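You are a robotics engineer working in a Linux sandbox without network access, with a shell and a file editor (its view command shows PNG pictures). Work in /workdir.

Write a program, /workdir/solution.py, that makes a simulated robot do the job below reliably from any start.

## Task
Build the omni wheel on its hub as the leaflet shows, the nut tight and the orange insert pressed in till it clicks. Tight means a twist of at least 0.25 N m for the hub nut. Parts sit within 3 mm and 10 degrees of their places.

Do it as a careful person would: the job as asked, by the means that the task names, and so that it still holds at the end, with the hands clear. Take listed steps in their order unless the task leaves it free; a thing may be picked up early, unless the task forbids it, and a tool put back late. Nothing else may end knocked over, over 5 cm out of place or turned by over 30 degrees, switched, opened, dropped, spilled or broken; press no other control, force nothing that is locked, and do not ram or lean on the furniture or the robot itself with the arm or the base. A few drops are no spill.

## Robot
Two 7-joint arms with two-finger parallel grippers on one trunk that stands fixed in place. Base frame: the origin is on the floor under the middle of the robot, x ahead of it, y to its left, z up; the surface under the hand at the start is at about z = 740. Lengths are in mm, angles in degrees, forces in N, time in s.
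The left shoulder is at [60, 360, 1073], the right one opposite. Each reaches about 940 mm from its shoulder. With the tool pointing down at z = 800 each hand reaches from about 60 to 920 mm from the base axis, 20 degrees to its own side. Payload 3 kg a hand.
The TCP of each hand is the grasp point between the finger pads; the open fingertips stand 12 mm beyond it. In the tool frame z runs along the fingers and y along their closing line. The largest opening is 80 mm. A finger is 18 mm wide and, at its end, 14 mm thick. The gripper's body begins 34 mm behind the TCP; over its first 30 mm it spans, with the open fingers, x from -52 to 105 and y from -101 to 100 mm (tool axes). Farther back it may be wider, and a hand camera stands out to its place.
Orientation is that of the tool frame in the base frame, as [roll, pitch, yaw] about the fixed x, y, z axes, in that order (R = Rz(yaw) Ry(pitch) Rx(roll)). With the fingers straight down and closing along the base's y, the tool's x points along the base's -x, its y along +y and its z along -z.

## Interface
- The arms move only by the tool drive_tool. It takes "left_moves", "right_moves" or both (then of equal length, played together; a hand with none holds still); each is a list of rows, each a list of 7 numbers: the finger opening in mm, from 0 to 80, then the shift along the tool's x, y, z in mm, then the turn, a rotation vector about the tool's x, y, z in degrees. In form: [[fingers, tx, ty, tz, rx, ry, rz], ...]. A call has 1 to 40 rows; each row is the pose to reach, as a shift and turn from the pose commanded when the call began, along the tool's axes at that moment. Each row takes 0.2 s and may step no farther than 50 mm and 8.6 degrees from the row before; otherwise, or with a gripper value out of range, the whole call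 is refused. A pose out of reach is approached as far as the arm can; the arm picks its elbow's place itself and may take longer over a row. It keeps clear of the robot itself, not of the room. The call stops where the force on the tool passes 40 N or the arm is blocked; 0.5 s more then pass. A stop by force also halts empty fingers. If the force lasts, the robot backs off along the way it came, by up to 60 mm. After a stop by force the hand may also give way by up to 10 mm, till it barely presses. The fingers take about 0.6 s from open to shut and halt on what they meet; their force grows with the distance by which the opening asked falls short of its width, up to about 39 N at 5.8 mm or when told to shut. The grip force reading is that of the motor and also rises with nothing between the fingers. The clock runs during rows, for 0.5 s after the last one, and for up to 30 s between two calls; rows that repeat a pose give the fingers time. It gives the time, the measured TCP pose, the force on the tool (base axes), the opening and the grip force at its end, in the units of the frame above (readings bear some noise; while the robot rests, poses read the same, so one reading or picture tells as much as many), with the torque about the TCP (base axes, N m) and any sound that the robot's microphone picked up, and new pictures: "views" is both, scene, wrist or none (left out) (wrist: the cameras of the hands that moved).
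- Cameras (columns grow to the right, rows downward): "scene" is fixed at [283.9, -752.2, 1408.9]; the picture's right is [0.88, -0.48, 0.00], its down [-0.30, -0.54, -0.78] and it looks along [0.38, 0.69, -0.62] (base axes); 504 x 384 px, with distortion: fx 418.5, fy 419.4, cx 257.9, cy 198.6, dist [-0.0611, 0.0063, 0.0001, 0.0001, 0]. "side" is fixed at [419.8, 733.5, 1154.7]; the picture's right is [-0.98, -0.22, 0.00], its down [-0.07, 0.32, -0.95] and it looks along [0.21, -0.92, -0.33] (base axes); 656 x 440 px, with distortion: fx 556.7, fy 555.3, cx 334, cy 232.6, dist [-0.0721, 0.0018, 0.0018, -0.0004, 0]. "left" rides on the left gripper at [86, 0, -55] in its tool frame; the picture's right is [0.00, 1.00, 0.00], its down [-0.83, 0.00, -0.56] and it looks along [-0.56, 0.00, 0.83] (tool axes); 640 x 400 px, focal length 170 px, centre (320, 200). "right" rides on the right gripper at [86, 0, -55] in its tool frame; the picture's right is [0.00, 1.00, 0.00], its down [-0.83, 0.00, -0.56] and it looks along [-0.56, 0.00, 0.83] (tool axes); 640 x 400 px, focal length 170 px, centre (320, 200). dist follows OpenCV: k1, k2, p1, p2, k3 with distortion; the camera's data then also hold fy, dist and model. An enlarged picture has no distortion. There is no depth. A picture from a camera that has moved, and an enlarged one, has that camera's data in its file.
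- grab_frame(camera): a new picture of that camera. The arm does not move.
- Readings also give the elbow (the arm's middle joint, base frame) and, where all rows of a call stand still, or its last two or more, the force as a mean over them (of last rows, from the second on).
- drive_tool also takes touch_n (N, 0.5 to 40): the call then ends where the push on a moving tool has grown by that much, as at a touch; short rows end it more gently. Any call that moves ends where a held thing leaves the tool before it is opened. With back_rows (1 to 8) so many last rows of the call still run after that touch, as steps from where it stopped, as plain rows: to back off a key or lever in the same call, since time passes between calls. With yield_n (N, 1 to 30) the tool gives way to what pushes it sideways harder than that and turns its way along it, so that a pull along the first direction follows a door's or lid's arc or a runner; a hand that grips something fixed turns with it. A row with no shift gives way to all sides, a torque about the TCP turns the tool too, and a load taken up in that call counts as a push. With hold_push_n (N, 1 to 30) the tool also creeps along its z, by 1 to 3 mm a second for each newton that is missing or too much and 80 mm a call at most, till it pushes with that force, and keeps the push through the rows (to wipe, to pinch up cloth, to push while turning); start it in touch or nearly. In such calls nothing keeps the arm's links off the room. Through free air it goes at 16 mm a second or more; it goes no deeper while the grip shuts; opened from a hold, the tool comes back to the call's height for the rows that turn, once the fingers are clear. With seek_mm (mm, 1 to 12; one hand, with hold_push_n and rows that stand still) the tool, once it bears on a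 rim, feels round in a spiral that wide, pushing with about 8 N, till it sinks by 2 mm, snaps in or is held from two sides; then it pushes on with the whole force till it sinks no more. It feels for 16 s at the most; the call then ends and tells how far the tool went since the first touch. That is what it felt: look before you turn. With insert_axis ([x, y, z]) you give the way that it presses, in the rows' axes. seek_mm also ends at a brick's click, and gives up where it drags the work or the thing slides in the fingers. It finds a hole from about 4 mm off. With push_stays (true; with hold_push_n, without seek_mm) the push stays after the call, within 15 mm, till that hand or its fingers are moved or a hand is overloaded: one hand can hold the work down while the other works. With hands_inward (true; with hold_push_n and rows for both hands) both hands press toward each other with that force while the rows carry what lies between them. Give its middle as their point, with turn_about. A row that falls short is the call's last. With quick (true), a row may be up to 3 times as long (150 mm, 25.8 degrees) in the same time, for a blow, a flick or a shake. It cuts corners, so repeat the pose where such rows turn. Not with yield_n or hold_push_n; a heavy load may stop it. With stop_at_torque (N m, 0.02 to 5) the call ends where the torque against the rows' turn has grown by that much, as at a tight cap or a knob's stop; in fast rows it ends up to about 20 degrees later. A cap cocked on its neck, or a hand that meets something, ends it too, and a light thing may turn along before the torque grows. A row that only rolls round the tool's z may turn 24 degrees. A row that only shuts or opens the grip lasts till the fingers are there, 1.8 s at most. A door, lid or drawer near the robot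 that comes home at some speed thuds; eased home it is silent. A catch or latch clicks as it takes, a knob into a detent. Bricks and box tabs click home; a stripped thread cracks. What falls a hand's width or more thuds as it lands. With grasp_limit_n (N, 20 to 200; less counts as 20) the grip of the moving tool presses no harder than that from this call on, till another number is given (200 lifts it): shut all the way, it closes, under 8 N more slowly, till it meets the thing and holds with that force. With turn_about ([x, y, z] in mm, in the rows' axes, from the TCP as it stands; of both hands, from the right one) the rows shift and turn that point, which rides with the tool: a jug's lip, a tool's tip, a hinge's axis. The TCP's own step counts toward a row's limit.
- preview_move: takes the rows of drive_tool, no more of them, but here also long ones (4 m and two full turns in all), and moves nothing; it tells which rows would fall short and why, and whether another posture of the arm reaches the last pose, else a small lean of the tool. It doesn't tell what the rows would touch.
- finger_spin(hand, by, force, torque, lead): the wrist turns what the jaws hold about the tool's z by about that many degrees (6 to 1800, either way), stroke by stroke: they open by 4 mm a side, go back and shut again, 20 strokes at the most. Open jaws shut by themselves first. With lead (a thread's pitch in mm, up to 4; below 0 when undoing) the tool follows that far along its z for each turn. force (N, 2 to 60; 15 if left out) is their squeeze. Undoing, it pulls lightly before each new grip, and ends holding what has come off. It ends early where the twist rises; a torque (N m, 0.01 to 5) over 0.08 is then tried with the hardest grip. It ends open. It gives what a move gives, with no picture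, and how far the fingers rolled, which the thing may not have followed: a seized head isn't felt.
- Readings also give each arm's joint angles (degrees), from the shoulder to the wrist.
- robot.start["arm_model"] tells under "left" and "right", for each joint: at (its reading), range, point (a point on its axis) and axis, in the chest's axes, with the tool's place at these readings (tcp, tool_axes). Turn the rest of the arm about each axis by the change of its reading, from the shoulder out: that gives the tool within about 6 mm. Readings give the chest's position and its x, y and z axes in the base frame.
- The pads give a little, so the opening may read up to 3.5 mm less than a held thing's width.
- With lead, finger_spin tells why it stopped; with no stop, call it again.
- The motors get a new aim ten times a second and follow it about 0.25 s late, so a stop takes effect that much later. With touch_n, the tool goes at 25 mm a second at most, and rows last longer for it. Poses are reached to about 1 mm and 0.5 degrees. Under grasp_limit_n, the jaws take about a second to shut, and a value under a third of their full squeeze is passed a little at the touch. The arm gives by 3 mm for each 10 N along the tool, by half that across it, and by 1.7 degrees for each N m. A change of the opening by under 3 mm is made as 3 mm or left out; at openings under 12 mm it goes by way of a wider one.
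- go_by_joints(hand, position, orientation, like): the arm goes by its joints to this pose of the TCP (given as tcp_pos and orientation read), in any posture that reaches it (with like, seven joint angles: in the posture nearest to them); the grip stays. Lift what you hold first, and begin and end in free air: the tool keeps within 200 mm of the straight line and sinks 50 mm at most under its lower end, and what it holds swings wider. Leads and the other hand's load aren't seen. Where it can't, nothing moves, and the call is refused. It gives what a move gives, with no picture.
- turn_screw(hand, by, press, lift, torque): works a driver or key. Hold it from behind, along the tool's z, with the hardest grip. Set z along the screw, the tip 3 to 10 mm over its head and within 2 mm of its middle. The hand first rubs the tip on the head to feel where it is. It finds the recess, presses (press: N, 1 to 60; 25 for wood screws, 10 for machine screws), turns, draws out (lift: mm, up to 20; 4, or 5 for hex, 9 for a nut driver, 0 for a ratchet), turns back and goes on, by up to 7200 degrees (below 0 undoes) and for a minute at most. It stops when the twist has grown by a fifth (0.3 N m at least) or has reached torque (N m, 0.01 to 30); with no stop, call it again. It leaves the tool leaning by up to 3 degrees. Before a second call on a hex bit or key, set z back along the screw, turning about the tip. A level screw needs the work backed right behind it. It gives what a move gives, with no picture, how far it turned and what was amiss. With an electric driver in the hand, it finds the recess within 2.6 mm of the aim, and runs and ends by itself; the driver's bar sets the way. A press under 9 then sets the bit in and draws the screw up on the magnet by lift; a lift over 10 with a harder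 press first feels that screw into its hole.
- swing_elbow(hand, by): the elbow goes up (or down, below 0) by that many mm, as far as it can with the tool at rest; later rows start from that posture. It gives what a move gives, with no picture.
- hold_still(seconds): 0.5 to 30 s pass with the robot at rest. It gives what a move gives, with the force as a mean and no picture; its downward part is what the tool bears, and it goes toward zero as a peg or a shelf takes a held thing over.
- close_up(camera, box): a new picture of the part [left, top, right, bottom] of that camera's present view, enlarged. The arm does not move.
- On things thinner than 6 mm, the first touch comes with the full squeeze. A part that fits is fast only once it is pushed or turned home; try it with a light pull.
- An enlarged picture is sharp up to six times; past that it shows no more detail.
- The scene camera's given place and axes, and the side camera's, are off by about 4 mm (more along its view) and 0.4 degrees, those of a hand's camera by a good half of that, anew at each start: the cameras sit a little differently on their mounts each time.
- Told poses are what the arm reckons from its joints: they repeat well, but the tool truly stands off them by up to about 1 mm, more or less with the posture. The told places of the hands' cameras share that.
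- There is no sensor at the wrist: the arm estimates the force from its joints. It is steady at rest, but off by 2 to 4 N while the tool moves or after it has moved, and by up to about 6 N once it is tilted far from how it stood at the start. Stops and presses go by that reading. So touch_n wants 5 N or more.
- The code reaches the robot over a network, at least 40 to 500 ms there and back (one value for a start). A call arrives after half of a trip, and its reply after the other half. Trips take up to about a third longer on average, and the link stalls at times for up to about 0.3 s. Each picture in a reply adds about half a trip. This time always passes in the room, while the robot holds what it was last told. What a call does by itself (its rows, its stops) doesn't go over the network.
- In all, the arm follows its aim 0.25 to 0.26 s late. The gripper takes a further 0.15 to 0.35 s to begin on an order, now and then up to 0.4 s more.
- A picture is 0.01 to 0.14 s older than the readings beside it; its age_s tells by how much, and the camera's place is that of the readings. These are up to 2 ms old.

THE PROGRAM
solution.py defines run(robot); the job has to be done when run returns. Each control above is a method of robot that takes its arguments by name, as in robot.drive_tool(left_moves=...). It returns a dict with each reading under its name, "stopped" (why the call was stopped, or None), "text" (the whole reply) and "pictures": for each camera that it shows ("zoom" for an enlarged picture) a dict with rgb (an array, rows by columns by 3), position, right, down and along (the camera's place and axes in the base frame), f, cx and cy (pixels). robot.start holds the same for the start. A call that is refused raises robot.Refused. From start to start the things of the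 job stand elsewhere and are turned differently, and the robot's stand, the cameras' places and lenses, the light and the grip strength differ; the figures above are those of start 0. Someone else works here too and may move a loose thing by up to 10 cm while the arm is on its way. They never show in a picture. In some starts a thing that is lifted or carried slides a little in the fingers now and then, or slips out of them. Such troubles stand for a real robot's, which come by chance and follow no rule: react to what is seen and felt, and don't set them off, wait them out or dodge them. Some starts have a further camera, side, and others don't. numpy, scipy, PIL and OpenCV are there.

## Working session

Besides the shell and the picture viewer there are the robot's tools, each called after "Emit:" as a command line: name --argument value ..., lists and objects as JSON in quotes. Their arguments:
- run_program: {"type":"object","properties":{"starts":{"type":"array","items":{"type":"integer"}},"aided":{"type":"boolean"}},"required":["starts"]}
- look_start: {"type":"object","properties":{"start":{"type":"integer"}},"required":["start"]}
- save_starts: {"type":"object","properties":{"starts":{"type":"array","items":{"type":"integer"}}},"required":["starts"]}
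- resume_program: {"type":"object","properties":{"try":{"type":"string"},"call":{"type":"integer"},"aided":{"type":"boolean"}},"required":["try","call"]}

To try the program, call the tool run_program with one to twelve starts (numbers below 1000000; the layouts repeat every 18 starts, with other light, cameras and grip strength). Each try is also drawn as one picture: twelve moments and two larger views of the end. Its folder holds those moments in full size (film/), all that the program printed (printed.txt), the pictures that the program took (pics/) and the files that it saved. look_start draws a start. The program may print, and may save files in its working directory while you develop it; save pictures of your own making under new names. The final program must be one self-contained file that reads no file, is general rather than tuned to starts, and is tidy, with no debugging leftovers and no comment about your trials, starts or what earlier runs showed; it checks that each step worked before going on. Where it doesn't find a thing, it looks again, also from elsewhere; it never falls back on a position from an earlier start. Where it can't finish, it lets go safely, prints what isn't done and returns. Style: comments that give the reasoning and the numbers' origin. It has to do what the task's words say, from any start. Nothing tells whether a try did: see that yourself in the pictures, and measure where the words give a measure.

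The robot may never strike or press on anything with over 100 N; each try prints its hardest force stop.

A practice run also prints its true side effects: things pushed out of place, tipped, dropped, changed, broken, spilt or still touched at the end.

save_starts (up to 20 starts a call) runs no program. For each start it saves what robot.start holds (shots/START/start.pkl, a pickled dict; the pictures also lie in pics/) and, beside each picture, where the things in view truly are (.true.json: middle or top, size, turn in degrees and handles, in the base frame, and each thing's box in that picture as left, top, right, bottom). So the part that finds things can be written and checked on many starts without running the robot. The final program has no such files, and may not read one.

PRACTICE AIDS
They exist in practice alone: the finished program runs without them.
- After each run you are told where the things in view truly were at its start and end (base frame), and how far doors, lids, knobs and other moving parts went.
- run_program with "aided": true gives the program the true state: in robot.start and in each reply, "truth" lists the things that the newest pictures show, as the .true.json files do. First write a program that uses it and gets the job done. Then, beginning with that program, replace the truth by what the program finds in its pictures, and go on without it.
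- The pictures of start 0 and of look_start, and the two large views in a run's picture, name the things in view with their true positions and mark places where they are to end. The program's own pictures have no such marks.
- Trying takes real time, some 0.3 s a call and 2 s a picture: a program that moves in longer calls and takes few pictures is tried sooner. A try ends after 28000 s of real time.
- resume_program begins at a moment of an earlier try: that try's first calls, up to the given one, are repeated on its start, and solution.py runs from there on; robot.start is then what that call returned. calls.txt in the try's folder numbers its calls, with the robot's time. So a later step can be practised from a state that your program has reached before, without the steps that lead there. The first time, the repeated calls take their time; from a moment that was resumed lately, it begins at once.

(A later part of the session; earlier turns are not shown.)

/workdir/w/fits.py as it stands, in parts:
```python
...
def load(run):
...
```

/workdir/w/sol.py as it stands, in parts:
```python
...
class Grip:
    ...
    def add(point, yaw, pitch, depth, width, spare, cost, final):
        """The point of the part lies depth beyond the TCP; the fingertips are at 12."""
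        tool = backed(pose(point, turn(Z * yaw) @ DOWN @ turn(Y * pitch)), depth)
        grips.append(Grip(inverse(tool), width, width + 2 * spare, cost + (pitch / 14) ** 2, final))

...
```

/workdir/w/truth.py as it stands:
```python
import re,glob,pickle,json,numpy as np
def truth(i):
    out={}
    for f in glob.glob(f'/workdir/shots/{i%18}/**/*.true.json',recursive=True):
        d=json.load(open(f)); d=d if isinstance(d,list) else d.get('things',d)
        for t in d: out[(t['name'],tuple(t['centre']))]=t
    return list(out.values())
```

```bash
cd /workdir && ls runs | tr '\n' ' '; cat w/dev.py; cd w; cat > t_ni.py <<'E'
from fits import *
import glob,os
for r in sorted(glob.glob('/workdir/runs/02[2-4]*')):
    run=os.path.basename(r)
    if not os.path.exists(r+'/fits.pkl'): continue
    F=load(run)
    seen=set()
    print(run, [(d['call'],d['shape'][0],round(float(d['result'][1]),2)) for d in F if d['shape'] in('nut','insert','hub') and not (d['call'] in seen or seen.add(d['call']))])
E
python t_ni.py
```

```text
002_start0 003_start0 004_start0 005_start0 006_start0 007_start0 008_start0 009_start0 010_start0 011_start0 012_start0 013_start0 013_start1 013_start2 013_start3 013_start4 013_start5 013_start6 013_start7 013_start8 014_start10 014_start11 014_start12 014_start13 014_start14 014_start15 014_start16 014_start17 014_start9 015_start10 015_start14 016_start0 017_start0 018_start0 018_start10 019_start1 019_start10 019_start2 019_start3 019_start4 019_start5 020_start1 021_start1 022_start1 023_start2 024_start1 024_start11 024_start12 024_start13 024_start14 024_start15 024_start16 024_start17 024_start6 024_start7 024_start8 024_start9 import sys,pickle,glob,time; sys.path[:0]=['/workdir','/workdir/w']
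src=''.join(open(f).read() for f in sorted(glob.glob('/workdir/src/*.py')))
open('/workdir/w/sol.py','w').write(src)
from sol import *
from truth import truth
from PIL import Image
np.set_printoptions(precision=2,suppress=True,linewidth=170)
class FA:
    def __init__(s,side): s.side=side; s.mount=np.eye(4); s.white=np.ones(3)
def mkviews(D,arms=None):
    arms=arms or {s:FA(s) for s in('left','right')}; V=[]
    for d in D:
        a=arms[d['side']]; a.pose=d['tool']; a.width=d['width']; V.append(View(d['pic'],a))
    return V,arms
def survey_views(i):
    V,arms=mkviews(pickle.load(open(f'/workdir/data/survey{i}.pkl','rb')))
    for a in arms.values(): a.white=white_gains([v for v in V if v.arm is a])
    return V,arms
def draw(view,items,im=None):
    im=view.rgb.copy() if im is None else im
    for shape,frame in items:
        tc=inverse(view.camera)@frame; P,_,_=shape.edges(inverse(tc)[:3,3]); ok=view.shows(place(frame,P))
        for u,o in zip(view.project(place(tc,P)),ok): cv2.circle(im,(int(round(u[0]*4)),int(round(u[1]*4))),4,(0,255,0) if o else (255,0,255),-1,cv2.LINE_AA,2)
    return im
def sheet(ims,cols=3,f='/workdir/w/m.png'):
    ims=list(ims)
    while len(ims)%cols: ims.append(ims[0]*0)
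    Image.fromarray(np.vstack([np.hstack(ims[i:i+cols]) for i in range(0,len(ims),cols)])).save(f)
024_start1 [(353, 'h', 0.98), (355, 'n', 0.82), (361, 'n', 0.55), (374, 'n', 0.69), (378, 'h', 1.0), (380, 'i', 0.77), (387, 'i', 0.97), (413, 'i', 0.67)]
024_start11 [(432, 'h', 0.97), (434, 'n', 0.74), (441, 'n', 0.63), (455, 'n', 0.51), (460, 'h', 0.99), (462, 'i', 0.9), (469, 'i', 0.96), (555, 'h', 1.0), (557, 'i', 0.88), (564, 'i', 0.87), (578, 'i', 0.8)]
024_start12 [(47, 'n', 0.65), (365, 'h', 0.95), (367, 'n', 0.7), (373, 'n', 0.8), (387, 'n', 0.57), (391, 'h', 1.0), (393, 'i', 0.88), (399, 'i', 0.84), (414, 'i', 0.72)]
024_start13 [(333, 'h', 0.98), (335, 'n', 0.77), (341, 'n', 0.46), (353, 'n', 0.37)]
024_start14 [(47, 'n', 0.38), (374, 'h', 0.98), (376, 'n', 0.7), (382, 'n', 0.59), (393, 'n', 0.62), (398, 'h', 1.0), (400, 'i', 0.89), (406, 'i', 0.9), (490, 'h', 1.0), (492, 'i', 0.85), (498, 'i', 0.99), (532, 'i', 0.76)]
024_start15 [(60, 'n', 0.77), (379, 'h', 0.98), (381, 'n', 0.76), (388, 'n', 0.43), (401, 'n', 0.55), (405, 'h', 0.73), (407, 'i', 0.92), (413, 'i', 0.58), (471, 'i', 0.36)]
024_start16 [(370, 'h', 0.98), (372, 'n', 0.79), (380, 'n', 0.56), (396, 'n', 0.63), (400, 'h', 1.0), (402, 'i', 0.96), (409, 'i', 0.87), (423, 'i', 0.85)]
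024_start17 [(47, 'i', 0.91), (372, 'h', 0.96), (374, 'n', 0.79), (380, 'n', 0.64), (395, 'n', 0.7), (399, 'h', 1.0), (401, 'i', 0.91), (407, 'i', 0.96), (440, 'i', 0.8)]
024_start6 [(324, 'h', 0.98), (326, 'n', 0.76), (333, 'n', 0.3), (348, 'n', 0.62), (352, 'h', 1.0), (354, 'i', 0.85), (360, 'i', 0.96), (400, 'i', 0.78)]
024_start7 [(370, 'h', 0.95), (372, 'n', 0.76), (378, 'n', 0.59), (396, 'n', 0.46), (400, 'h', 0.98), (402, 'i', 0.85), (409, 'i', 0.9), (439, 'i', 0.84)]
024_start8 [(392, 'h', 0.98), (394, 'n', 0.78), (401, 'n', 0.54), (415, 'n', 0.66), (419, 'h', 1.0), (421, 'i', 0.95), (427, 'i', 0.88), (458, 'i', 0.39)]
024_start9 [(49, 'i', 0.81), (432, 'h', 0.98), (434, 'n', 0.78), (441, 'n', 0.61), (453, 'n', 0.6), (457, 'h', 0.99), (459, 'i', 0.8), (466, 'i', 0.95), (547, 'h', 1.0), (549, 'i', 0.87), (555, 'i', 0.95), (641, 'h', 1.0), (643, 'i', 0.83), (650, 'i', 0.94), (733, 'h', 1.0), (735, 'i', 0.85), (741, 'i', 0.98), (779, 'i', 0.64)]
```

```bash
cd /workdir/w && python fits.py 024_start13 335 341:0 353 024_start7 372 378:0 396 024_start6 326 333:0 348 && cp m.png m1.png && python fits.py 024_start11 434 441:0 455 024_start15 381 388:0 401 024_start14 47 382:0 393 && cp m.png m2.png
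```

```text
(no output)
```

View /workdir/w/m1.png

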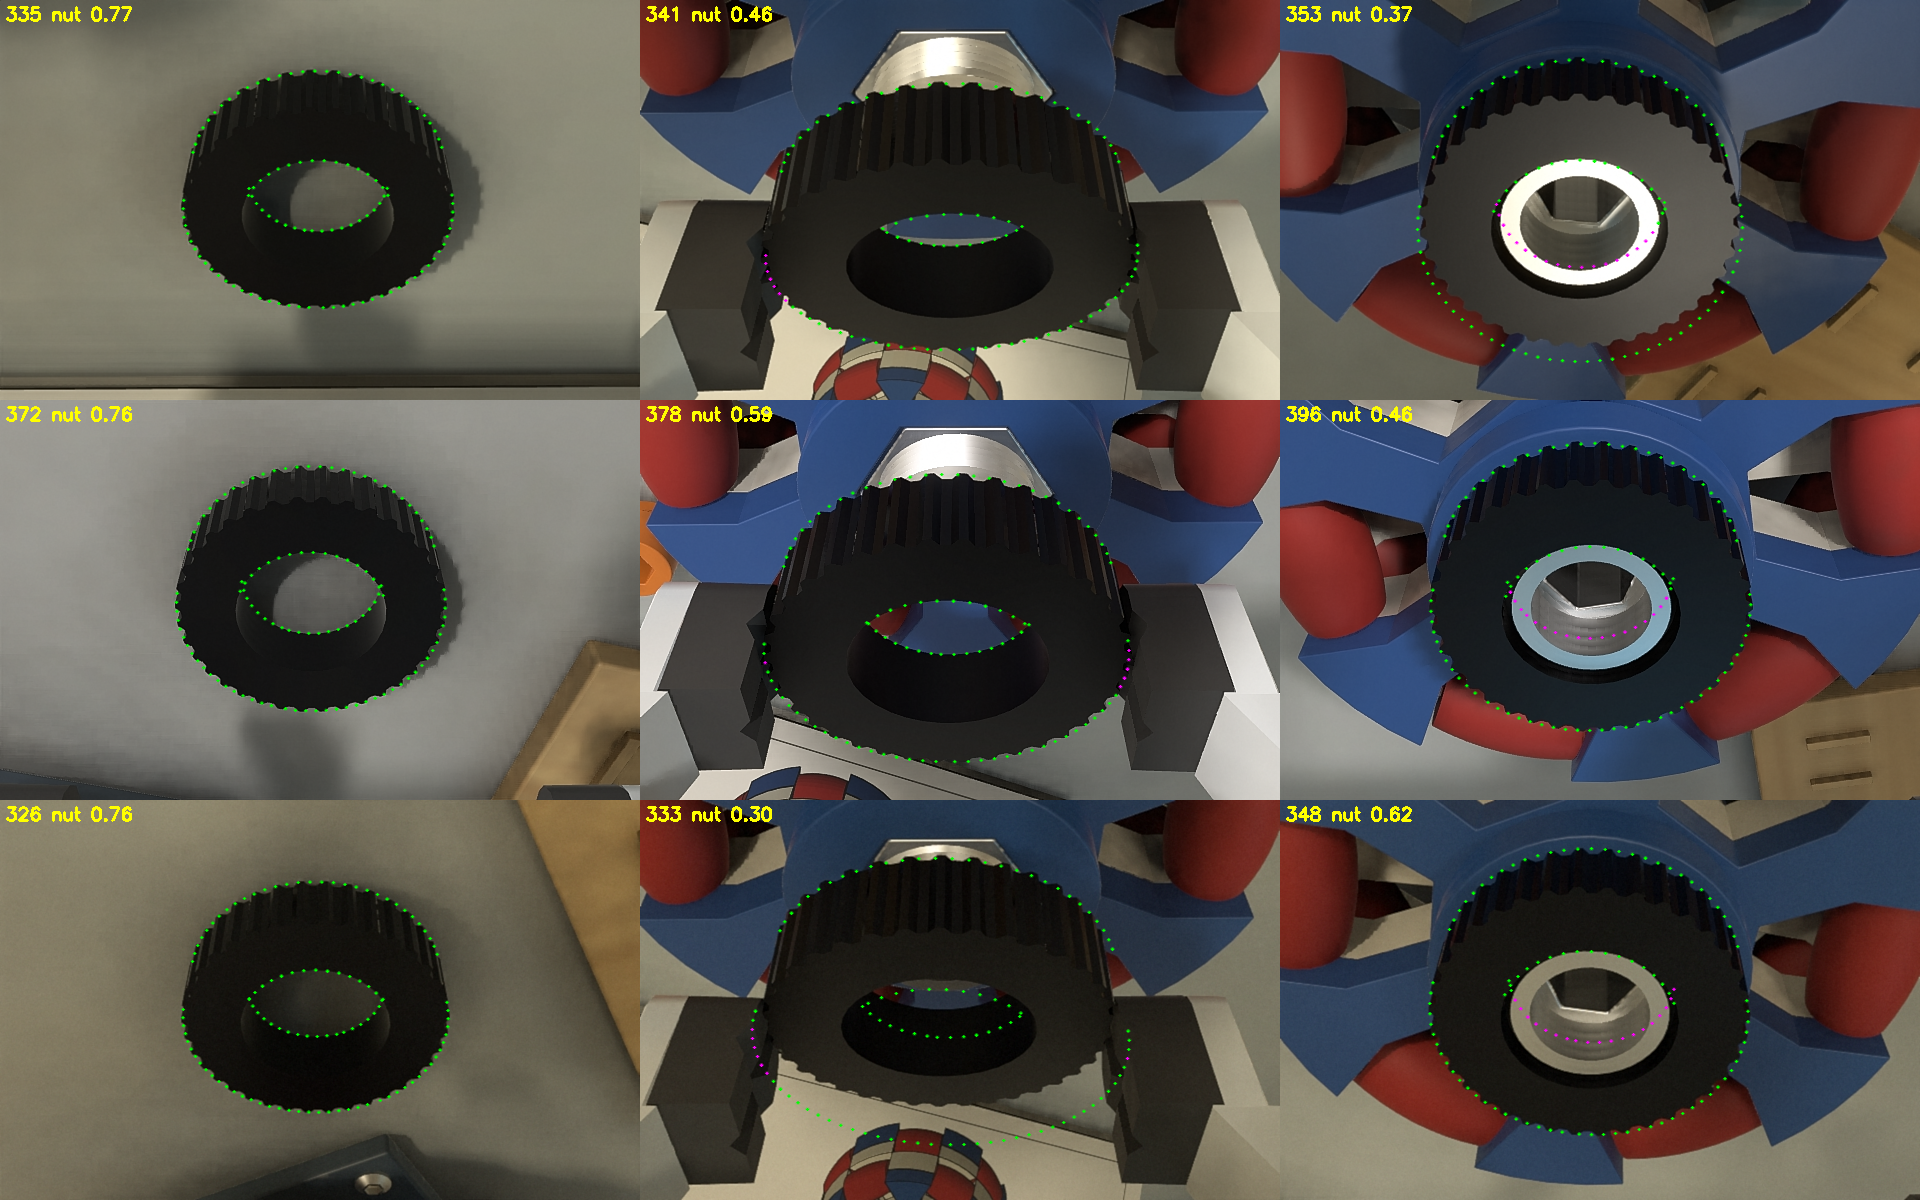

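View /workdir/w/m2.png

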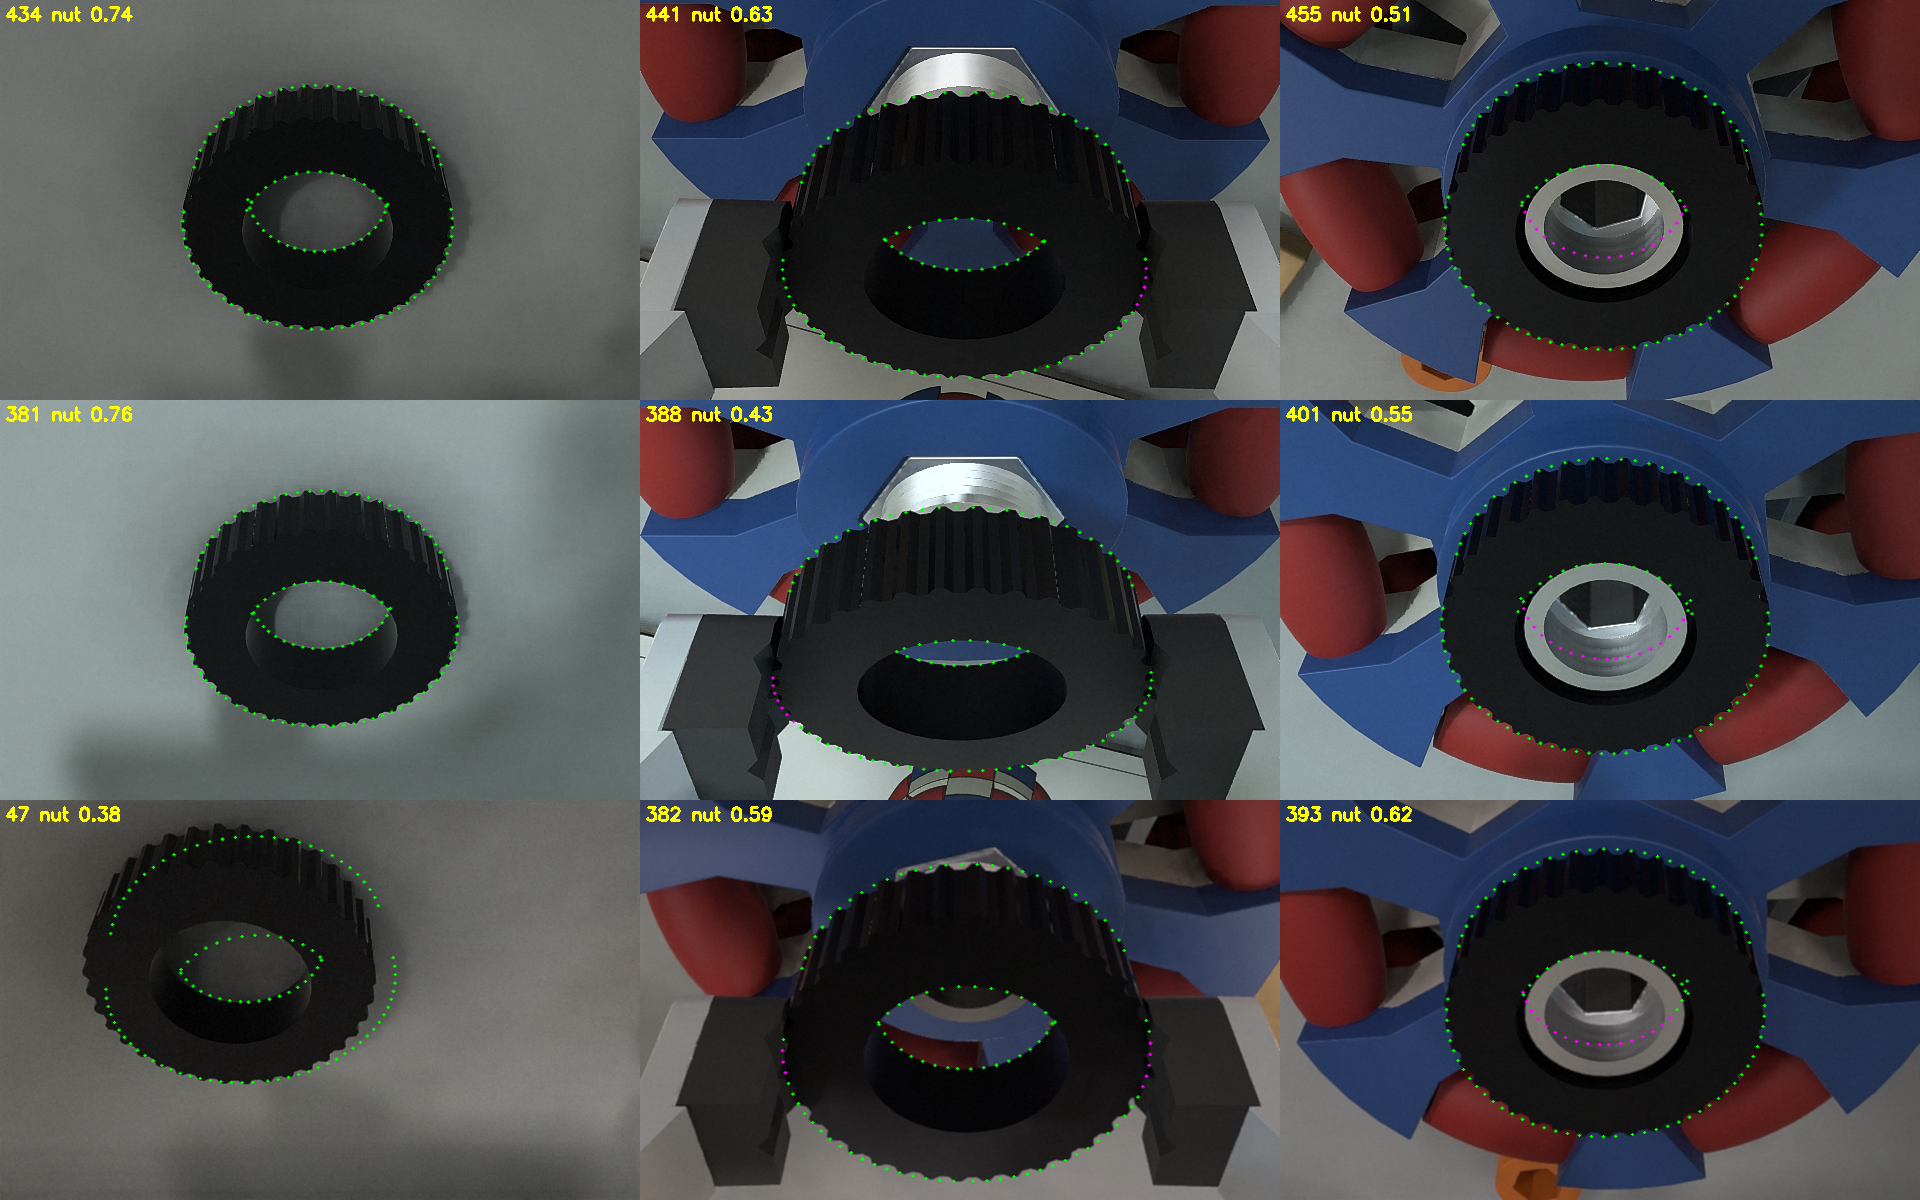

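```bash
cd /workdir/w && python fits.py 024_start15 407 413:0 471:0 024_start8 421 427 458:0 024_start9 779 024_start1 413 024_start12 414 && cp m.png m1.png; cd ../runs; for r in 019* 024*; do echo $r $(grep -h "find nut\|find insert" $r/log.txt | sed 's/.*find //' | tr '\n' ' ' | cut -c1-420); done
```

```text
019_start1 nut [([492, -69, 740], 0.71)] insert [([525, -186, 740], 0.88)] nut [([492, -69, 740], 0.74)] insert [([524, -186, 740], 0.96)] nut [([492, -69, 740], 0.71)] insert [([524, -186, 740], 0.88)] nut [] insert [([524, -186, 740], 0.95)] nut [] insert [([524, -186, 740], 0.88)]
019_start10 nut [([520, 14, 742], 0.79)] insert [([614, 83, 742], 0.72)] nut [([519, 15, 742], 0.82)] insert [([613, 84, 742], 0.73)] nut [([520, 15, 742], 0.71)] insert [([613, 83, 743], 0.71)] nut [([519, 15, 742], 0.79)] insert [([613, 84, 743], 0.69)] nut [([519, 15, 742], 0.74)] insert [([613, 83, 743], 0.68)]
019_start2 nut [([413, -150, 739], 0.91)] insert [([816, -84, 739], 0.92)]
019_start3 nut [([458, -210, 740], 0.99)] insert [([590, -24, 740], 0.76)] nut [([458, -210, 740], 0.91)] insert [([590, -24, 741], 0.74)] nut [([458, -210, 740], 0.88)] insert [([591, -23, 740], 0.8)]
019_start4 nut [([540, 131, 740], 0.91)] insert [([482, 222, 739], 0.64)] nut [([541, 131, 739], 0.9)] insert [([482, 222, 739], 0.69)] nut [([540, 131, 740], 0.87)] insert [([483, 222, 740], 0.57)] nut [([540, 131, 740], 0.88)] insert [([482, 222, 740], 0.69)] nut [([541, 131, 739], 0.88)] insert [([482, 222, 739], 0.64)]
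019_start5 nut [([479, -154, 740], 0.94)] insert [([800, -26, 738], 0.94)] nut [([479, -154, 741], 0.89)] insert [([524, 241, 739], 0.94)] nut [([479, -154, 740], 0.94)] insert [([524, 240, 739], 0.93)] nut [([479, -154, 741], 0.88)] insert [([524, 241, 739], 0.93)] nut [([479, -154, 740], 0.93)] insert [([524, 241, 739], 0.9)]
024_start1 nut [([492, -69, 740], 0.71)] insert [([525, -185, 741], 0.86)]
024_start11 nut [([523, 58, 739], 0.75)] insert [([713, -92, 739], 0.95)] insert [] insert [] insert [([512, -120, 740], 0.97)]
024_start12 nut [([821, 18, 740], 0.79)] insert [([648, -230, 740], 0.56)]
024_start13 nut [([819, 152, 740], 0.97)] insert [([449, -31, 742], 0.85)] nut [] nut [] nut [] insert [([449, -32, 741], 0.82)] nut [] nut [] nut [] insert [([449, -32, 741], 0.84)] nut [] nut [] nut [] insert [([449, -32, 741], 0.84)]
024_start14 nut [([799, 54, 740], 0.77)] insert [([803, 135, 739], 0.7)] nut [([763, -8, 740], 0.73)] insert [([802, 135, 740], 0.9)] insert [] insert [] insert [([515, 229, 740], 0.82)]
024_start15 nut [([608, 146, 740], 0.82)] insert [([522, 50, 741], 0.67)] insert [([696, 112, 817], 0.47)] insert [] insert [] insert [] insert [] insert [] insert [] insert [] insert []
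024_start16 nut [([525, 162, 740], 0.81)] insert [([526, -134, 740], 0.96)]
024_start17 nut [([464, 262, 740], 0.99)] insert [([813, 54, 740], 0.81)]
024_start6 nut [([594, 65, 739], 0.7)] insert [([478, 187, 739], 0.82)]
024_start7 nut [([573, -44, 740], 0.89)] insert [([809, -131, 741], 0.88)]
024_start8 nut [([517, -117, 742], 0.85)] insert [([504, -233, 740], 0.92)] nut [([517, -117, 741], 0.82)] insert [([504, -234, 740], 0.92)] insert [] insert [([691, -90, 815], 0.69)]
024_start9 nut [([555, 50, 741], 0.72)] insert [([829, -27, 740], 0.86)] nut [([555, 51, 741], 0.76)] insert [([447, -18, 741], 0.86)] nut [([555, 51, 741], 0.75)] insert [([447, -19, 741], 0.82)] insert [] insert [] insert [([467, -84, 740], 0.84)] insert [] insert [] insert [([485, -151, 740], 0.81)] insert [] insert [] insert [([504, -220, 740], 0.85)]
```

View /workdir/w/m1.png

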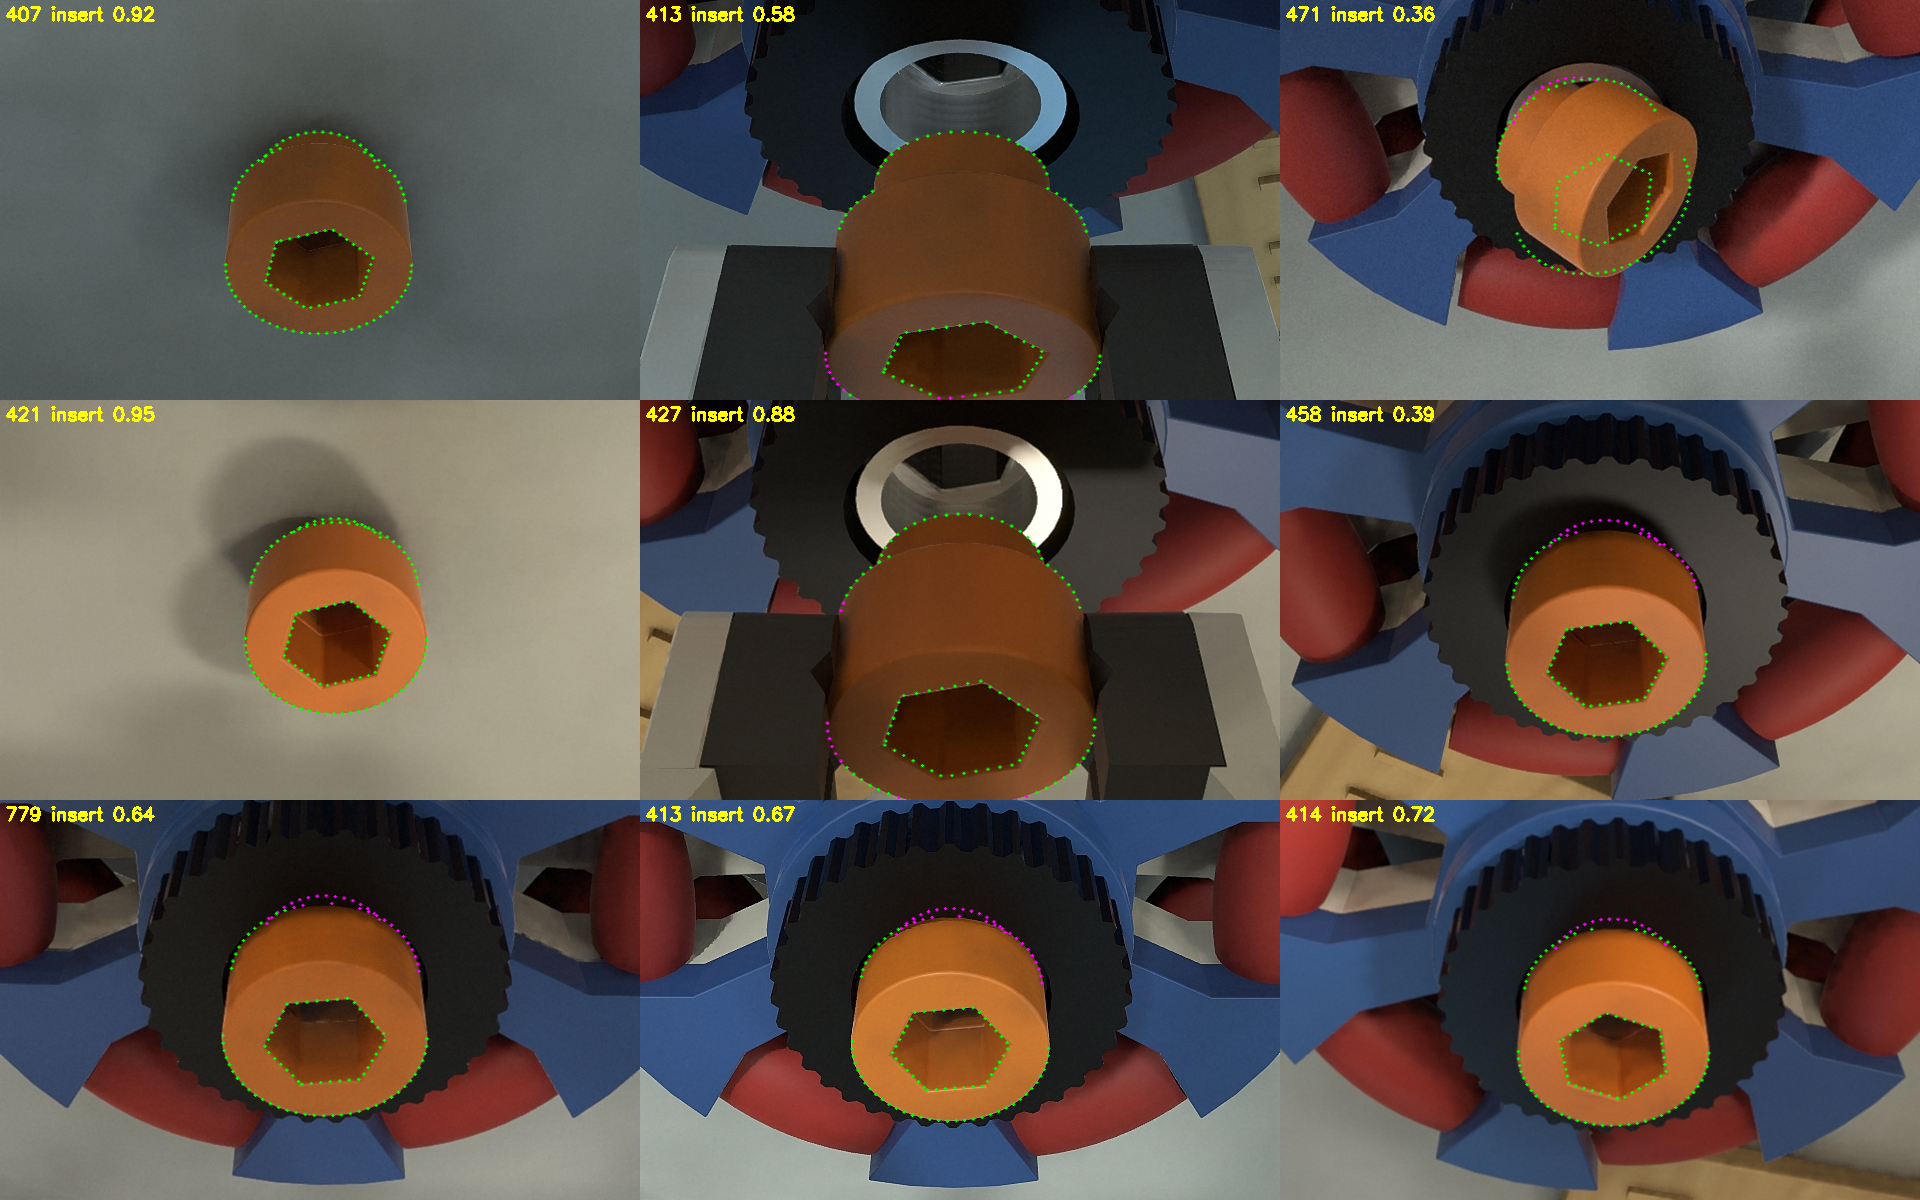

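```bash
cd /workdir; cat w/ins.sh; for r in 024_start1 024_start6 024_start7 024_start8 024_start12 024_start16 024_start17; do echo == $r; sed -n '/PICK insert/,$p' runs/$r/log.txt | grep -v "aligned\|from" | tail -n 22 | cut -c1-190; done
```

```text
#!/bin/bash
# ins.sh run : log from the first insert fetch to the hub, compact
n=$(grep -n "fit nut" runs/$1/log.txt | tail -1 | cut -d: -f1)
tail -n +$n runs/$1/log.txt | grep -v -E "aligned|find |fit roller|fit top|    from" | sed -E 's/drive_tool stopped in row ([0-9]+) \([a-z]+ hand\): the force on the tool changed by as much as was asked; the commanded pose now lies on the row.s line, as far along as the tool got/touch r\1/; s/\(the readings are from after the stop\); the commanded pose is now the measured one//' | cut -c1-${2:-150}
== 024_start1
[ 378  745.7] PICK insert right c0.1 w25 o37 [ 524.57 -185.42  740.57] h5.5 t0.0 -> [689.09  10.48 815.46] lean [ 0. -0.] [ 0. -0.] yaw 6 31
[ 380  750.8]    fit insert 0.77 [ 525.43 -185.47  739.48] h4.0 t1.3 d[ 0.85 -0.13 -1.09][ 0.4  -1.19 -1.55]
[ 385  759.2]    got w23.8 held [ 0.47  0.   23.62]
[ 387  763.1]    fit insert 0.97 [689.36   9.18 832.52] h31.0 t0.8 d[ 0.39 -0.52  0.34][-0.38 -0.9   0.49]
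[ 387  763.1]    held [ 0.09 -0.53 23.28] [ 0.18 -0.9  -0.37]
[ 394  771.8]    ! drive_tool stopped in row 6 (right hand): the force on the tool changed by as much as was asked; the commanded pose now lies on the row's line, as far along as the tool go
[ 394  771.8]    lowered by 9.1 f6: [691.1   9.7 845.1]
[ 399  777.7]    ! drive_tool stopped in row 5 (right hand): the force on the tool changed by as much as was asked; the commanded pose now lies on the row's line, as far along as the tool go
[ 399  777.7]    lowered by 9.3 f6: [690.4  10.  845. ]
[ 401  780.6]    ! drive_tool stopped in row 6 (right hand): the force on the tool changed by as much as was asked; the commanded pose now lies on the row's line, as far along as the tool go
[ 401  780.6]    lowered by 8.8 f6: [691.4  10.9 843.9]
[ 406  790.8]    lowered by 16.0 f20: [690.9  10.2 847.3]
[ 410  797.5]    ! drive_tool None snap [-1.9, -0.3, -1.3] [-5.7, -3.7, 19.2]
[ 410  797.5]    lowered by 19.0 f30: [690.7   9.7 846.4]
[ 413  800.8]    fit insert 0.67 [691.28  10.05 814.5 ] h34.1 t0.9 d[ 1.18  0.23 -1.11][-0.21 -0.85  5.47]
== 024_start6
[ 352  637.6] PICK insert right c0.0 w25 o37 [478.32 186.96 738.94] h-10.5 t0.0 -> [689.26   9.11 814.86] lean [ 0. -0.] [ 0. -0.] yaw 64 45
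[ 354  641.8]    fit insert 0.85 [481.46 188.69 738.64] h-7.8 t0.9 d[ 2.78  2.27 -0.3 ][ 0.77 -0.36  2.71]
[ 358  647.9]    got w23.4 held [ 0.15  0.   23.46]
[ 360  651.5]    fit insert 0.96 [689.93   8.43 833.22] h27.7 t1.7 d[ 0.8  -0.41  0.86][ 0.26 -1.1  -3.04]
[ 360  651.5]    held [-0.52 -0.59 22.59] [ 0.15 -1.37 17.73]
[ 368  659.0]    ! drive_tool stopped in row 7 (right hand): the force on the tool changed by as much as was asked; the commanded pose now lies on the row's line, as far along as the tool go
[ 368  659.0]    lowered by 9.7 f6: [690.7   9.6 843.6]
[ 371  662.5]    ! drive_tool stopped in row 7 (right hand): the force on the tool changed by as much as was asked; the commanded pose now lies on the row's line, as far along as the tool go
[ 371  662.5]    lowered by 8.9 f6: [690.9   9.8 843.6]
[ 379  669.5]    ! drive_tool stopped in row 5 (right hand): the force on the tool changed by as much as was asked; the commanded pose now lies on the row's line, as far along as the tool go
[ 379  669.5]    lowered by 9.2 f6: [690.9   9.9 843.4]
[ 388  677.4]    ! drive_tool stopped in row 6 (right hand): the force on the tool changed by as much as was asked; the commanded pose now lies on the row's line, as far along as the tool go
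[ 388  677.4]    lowered by 9.2 f6: [690.9  10.6 842.8]
[ 397  688.5]    ! drive_tool stopped in row 9 (right hand): the force on the tool changed by as much as was asked; the commanded pose now lies on the row's line, as far along as the tool go
[ 397  688.5]    lowered by 16.0 f20: [690.5  10.2 846.5]
[ 400  691.1]    fit insert 0.78 [691.23  10.17 814.53] h33.4 t0.4 d[ 1.1   0.43 -0.25][ 0.1  -0.42  5.41]
== 024_start7
[ 400  729.5] PICK insert right c3.5 w25 o37 [ 808.63 -130.91  740.71] h24.3 t0.0 -> [690.62 -90.01 815.58] lean [-2.47 -6.55] [-6.72 -1.96] yaw 159 106
[ 402  734.0]    fit insert 0.85 [ 807.44 -129.1   738.89] h27.8 t0.7 d[-0.33  2.13 -1.82][ 0.69 -0.26  3.42]
[ 407  741.2]    got w23.3 held [-2.16 -0.   24.73]
[ 409  745.0]    fit insert 0.90 [689.73 -87.53 832.05] h91.9 t0.7 d[ 0.76  0.17 -0.05][-0.32 -0.78  0.67]
[ 409  745.0]    held [-2.95 -0.03 24.68] [-0.57 -7.78 14.38]
[ 416  751.6]    ! drive_tool stopped in row 5 (right hand): the force on the tool changed by as much as was asked; the commanded pose now lies on the row's line, as far along as the tool go
[ 416  751.6]    lowered by 9.9 f6: [690.4 -89.4 845.7]
[ 418  754.1]    ! drive_tool stopped in row 5 (right hand): the force on the tool changed by as much as was asked; the commanded pose now lies on the row's line, as far along as the tool go
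[ 418  754.1]    lowered by 8.8 f6: [690.7 -89.  845.4]
[ 424  760.1]    lowered by 8.5 f6: [689.8 -88.1 839.9]
[ 430  770.4]    ! drive_tool stopped in row 12 (right hand): the force on the tool changed by as much as was asked; the commanded pose now lies on the row's line, as far along as the tool g
[ 430  770.4]    lowered by 16.0 f20: [690.3 -88.5 847.3]
[ 436  779.4]    ! drive_tool None snap [-2.0, -1.5, -3.0] [-8.7, -5.6, 21.3]
[ 436  779.4]    lowered by 19.0 f30: [691.2 -89.4 846.3]
[ 439  782.1]    fit insert 0.84 [690.01 -89.09 814.72] h27.8 t0.6 d[-0.01  0.52 -0.09][ 0.03 -0.57 -0.9 ]
== 024_start8
[ 419  857.6] PICK insert right c0.1 w25 o37 [ 503.59 -233.58  739.96] h2.0 t0.0 -> [690.06 -90.67 815.08] lean [ 0. -0.] [ 0. -0.] yaw 107 133
[ 421  862.3]    fit insert 0.95 [ 501.98 -234.1   738.53] h3.2 t0.7 d[-1.62 -0.46 -1.43][0.62 0.24 1.21]
[ 425  869.7]    got w23.5 held [-0.06  0.   22.87]
[ 427  873.3]    fit insert 0.88 [690.39 -89.28 832.18] h89.8 t0.8 d[ 0.77 -0.12 -0.34][ 1.15 -0.5   1.44]
[ 427  873.3]    held [-0.52 -0.63 23.22] [-0.72 -0.77 43.31]
[ 434  882.2]    ! drive_tool stopped in row 7 (right hand): the force on the tool changed by as much as was asked; the commanded pose now lies on the row's line, as far along as the tool go
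[ 434  882.2]    lowered by 10.4 f6: [690.8 -90.7 843.4]
[ 443  892.1]    ! drive_tool stopped in row 6 (right hand): the force on the tool changed by as much as was asked; the commanded pose now lies on the row's line, as far along as the tool go
[ 443  892.1]    lowered by 8.4 f6: [690.8 -90.8 843.4]
[ 448  897.9]    ! drive_tool stopped in row 5 (right hand): the force on the tool changed by as much as was asked; the commanded pose now lies on the row's line, as far along as the tool go
[ 448  897.9]    lowered by 8.1 f6: [691.  -89.5 843.2]
[ 455  909.8]    ! drive_tool stopped in row 12 (right hand): the force on the tool changed by as much as was asked; the commanded pose now lies on the row's line, as far along as the tool g
[ 455  909.8]    lowered by 16.0 f20: [691.2 -89.3 846.2]
[ 458  912.9]    fit insert 0.39 [690.16 -89.14 814.31] h19.4 t0.4 d[-0.34  0.96 -0.32][ 0.29  0.25 -6.37]
[ 458  912.9] TROUBLE the insert does not sit in its place
[ 464  924.9]    find insert []
[ 464  924.9]    find insert [([691, -90, 815], 0.69)]
[ 490  971.1]    find roller [([767, 322, 747], 0.59)]
[ 490  971.1] survey 0 leaflet 862.0646658647257
== 024_start12
[ 391  699.3] PICK insert right c0.0 w25 o37 [ 648.31 -230.28  740.29] h-2.2 t0.0 -> [689.61  59.76 815.55] lean [ 0. -0.] [ 0. -0.] yaw 73 106
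[ 393  704.1]    fit insert 0.88 [ 648.41 -228.98  739.2 ] h-4.8 t0.7 d[ 0.06  1.3  -1.09][ 0.67 -0.15 -2.69]
[ 397  710.6]    got w23.4 held [-0.09  0.   23.19]
[ 399  714.5]    fit insert 0.84 [689.51  60.61 832.91] h88.7 t1.3 d[ 0.48 -0.27 -0.5 ][ 0.15 -0.73 -1.52]
[ 399  714.5]    held [-0.48 -0.39 23.69] [ 0.54 -0.83 16.86]
[ 402  718.7]    ! drive_tool stopped in row 7 (right hand): the force on the tool changed by as much as was asked; the commanded pose now lies on the row's line, as far along as the tool go
[ 402  718.7]    lowered by 10.2 f6: [691.7  60.4 844.4]
[ 407  728.0]    lowered by 16.0 f20: [690.9  61.1 848.1]
[ 411  734.1]    ! drive_tool None snap [0.5, -0.5, 1.3] [-4.9, -3.2, 20.6]
[ 411  734.1]    lowered by 19.0 f30: [691.2  60.9 847.2]
[ 414  736.9]    fit insert 0.72 [690.7   60.76 815.44] h23.2 t0.2 d[ 0.3   0.73 -0.21][ 0.19 -0.12 -5.03]
== 024_start16
[ 400  707.2] PICK insert right c0.3 w25 o37 [ 525.96 -134.27  740.06] h9.9 t0.0 -> [689.18 111.42 815.12] lean [ 4.49 -5.37] [ 6.12 -3.4 ] yaw 40 61
[ 402  711.7]    fit insert 0.96 [ 527.4  -133.54  738.88] h10.6 t1.3 d[ 1.54  0.47 -1.18][ 0.59 -1.19  0.7 ]
[ 407  719.1]    got w23.5 held [ 1.94  0.   24.46]
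[ 409  723.0]    fit insert 0.87 [688.29 111.36 832.55] h34.6 t1.0 d[ 0.12  0.53 -0.43][ 0.87 -0.24  3.27]
[ 409  723.0]    held [ 1.63  0.4  24.93] [ 0.63  6.36 26.66]
[ 412  727.0]    ! drive_tool stopped in row 6 (right hand): the force on the tool changed by as much as was asked; the commanded pose now lies on the row's line, as far along as the tool go
[ 412  727.0]    lowered by 9.4 f6: [688.7 109.3 845.7]
[ 417  735.9]    ! drive_tool stopped in row 11 (right hand): the force on the tool changed by as much as was asked; the commanded pose now lies on the row's line, as far along as the tool g
[ 417  735.9]    lowered by 16.0 f20: [690.3 110.  854. ]
[ 420  741.1]    ! drive_tool None snap [0.2, 0.4, -1.1] [-8.2, -5.0, 22.3]
[ 420  741.1]    lowered by 19.0 f30: [690.1 110.2 847.1]
[ 423  743.8]    fit insert 0.85 [690.28 110.82 814.17] h21.1 t0.7 d[ 0.76  0.49 -1.08][ 0.43 -0.52 -6.79]
== 024_start17
[ 393  665.9]    spin 7.0 2
[ 395  666.9]    fit nut 0.70 [690.01  59.85 813.05] h30.5 t1.6 d[-0.79  0.23  0.29][0.13 1.63 0.  ]
[ 398  670.4]    fit top plate 0.74 [690.57  60.82 794.66] h28.0 t0.1 d[ 1.53  0.14 -0.32][ 0.05  0.14 -2.41]
[ 398  670.4]    fit top plate 0.74 [690.57  60.82 794.66] h28.0 t0.1 d[ 1.54  0.03 -0.32][ 0.05  0.14 -6.41]
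[ 398  670.4]    fit top plate 0.74 [690.57  60.82 794.66] h28.0 t0.1 d[ 1.52  0.25 -0.32][0.04 0.14 1.59]
[ 399  670.4]    fit hub 1.00 [690.26  60.3  773.38] h28.0 t0.0 d[-0.57 -0.3   0.72][ 0. -0. -0.]
[ 399  670.4] PICK insert right c0.1 w25 o37 [491.97 141.24 739.68] h-60.1 t0.0 -> [689.33  59.93 814.98] lean [ 0. -0.] [ 0. -0.] yaw 60 30
[ 401  674.3]    fit insert 0.91 [493.21 142.81 738.61] h-56.7 t0.9 d[-0.74  1.86 -1.07][0.84 0.33 3.37]
[ 405  680.2]    got w23.8 held [-0.11  0.   23.39]
[ 407  683.6]    fit insert 0.96 [689.83  59.64 833.43] h27.9 t1.2 d[ 0.21 -0.18  0.42][-0.2  -0.88 -2.02]
[ 407  683.6]    held [-0.31 -0.18 22.97] [ 0.61 -0.79  2.37]
[ 412  688.8]    ! drive_tool stopped in row 6 (right hand): the force on the tool changed by as much as was asked; the commanded pose now lies on the row's line, as far along as the tool go
[ 412  688.8]    lowered by 10.0 f6: [690.6  60.3 843.6]
[ 421  696.6]    ! drive_tool stopped in row 5 (right hand): the force on the tool changed by as much as was asked; the commanded pose now lies on the row's line, as far along as the tool go
[ 421  696.6]    lowered by 8.8 f6: [690.5  60.4 843.4]
[ 429  703.6]    ! drive_tool stopped in row 5 (right hand): the force on the tool changed by as much as was asked; the commanded pose now lies on the row's line, as far along as the tool go
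[ 429  703.6]    lowered by 8.7 f6: [691.1  61.2 843. ]
[ 435  713.3]    ! drive_tool stopped in row 12 (right hand): the force on the tool changed by as much as was asked; the commanded pose now lies on the row's line, as far along as the tool g
[ 435  713.3]    lowered by 16.0 f20: [690.1  60.3 847.5]
[ 437  717.5]    ! drive_tool None snap [-0.6, -0.1, 1.0] [-5.7, -3.7, 18.4]
[ 437  717.5]    lowered by 19.0 f30: [690.5  60.5 846.4]
[ 440  720.1]    fit insert 0.80 [690.14  60.46 814.98] h55.2 t0.2 d[-0.03  0.2   0.32][ 0.08 -0.16 27.16]
```

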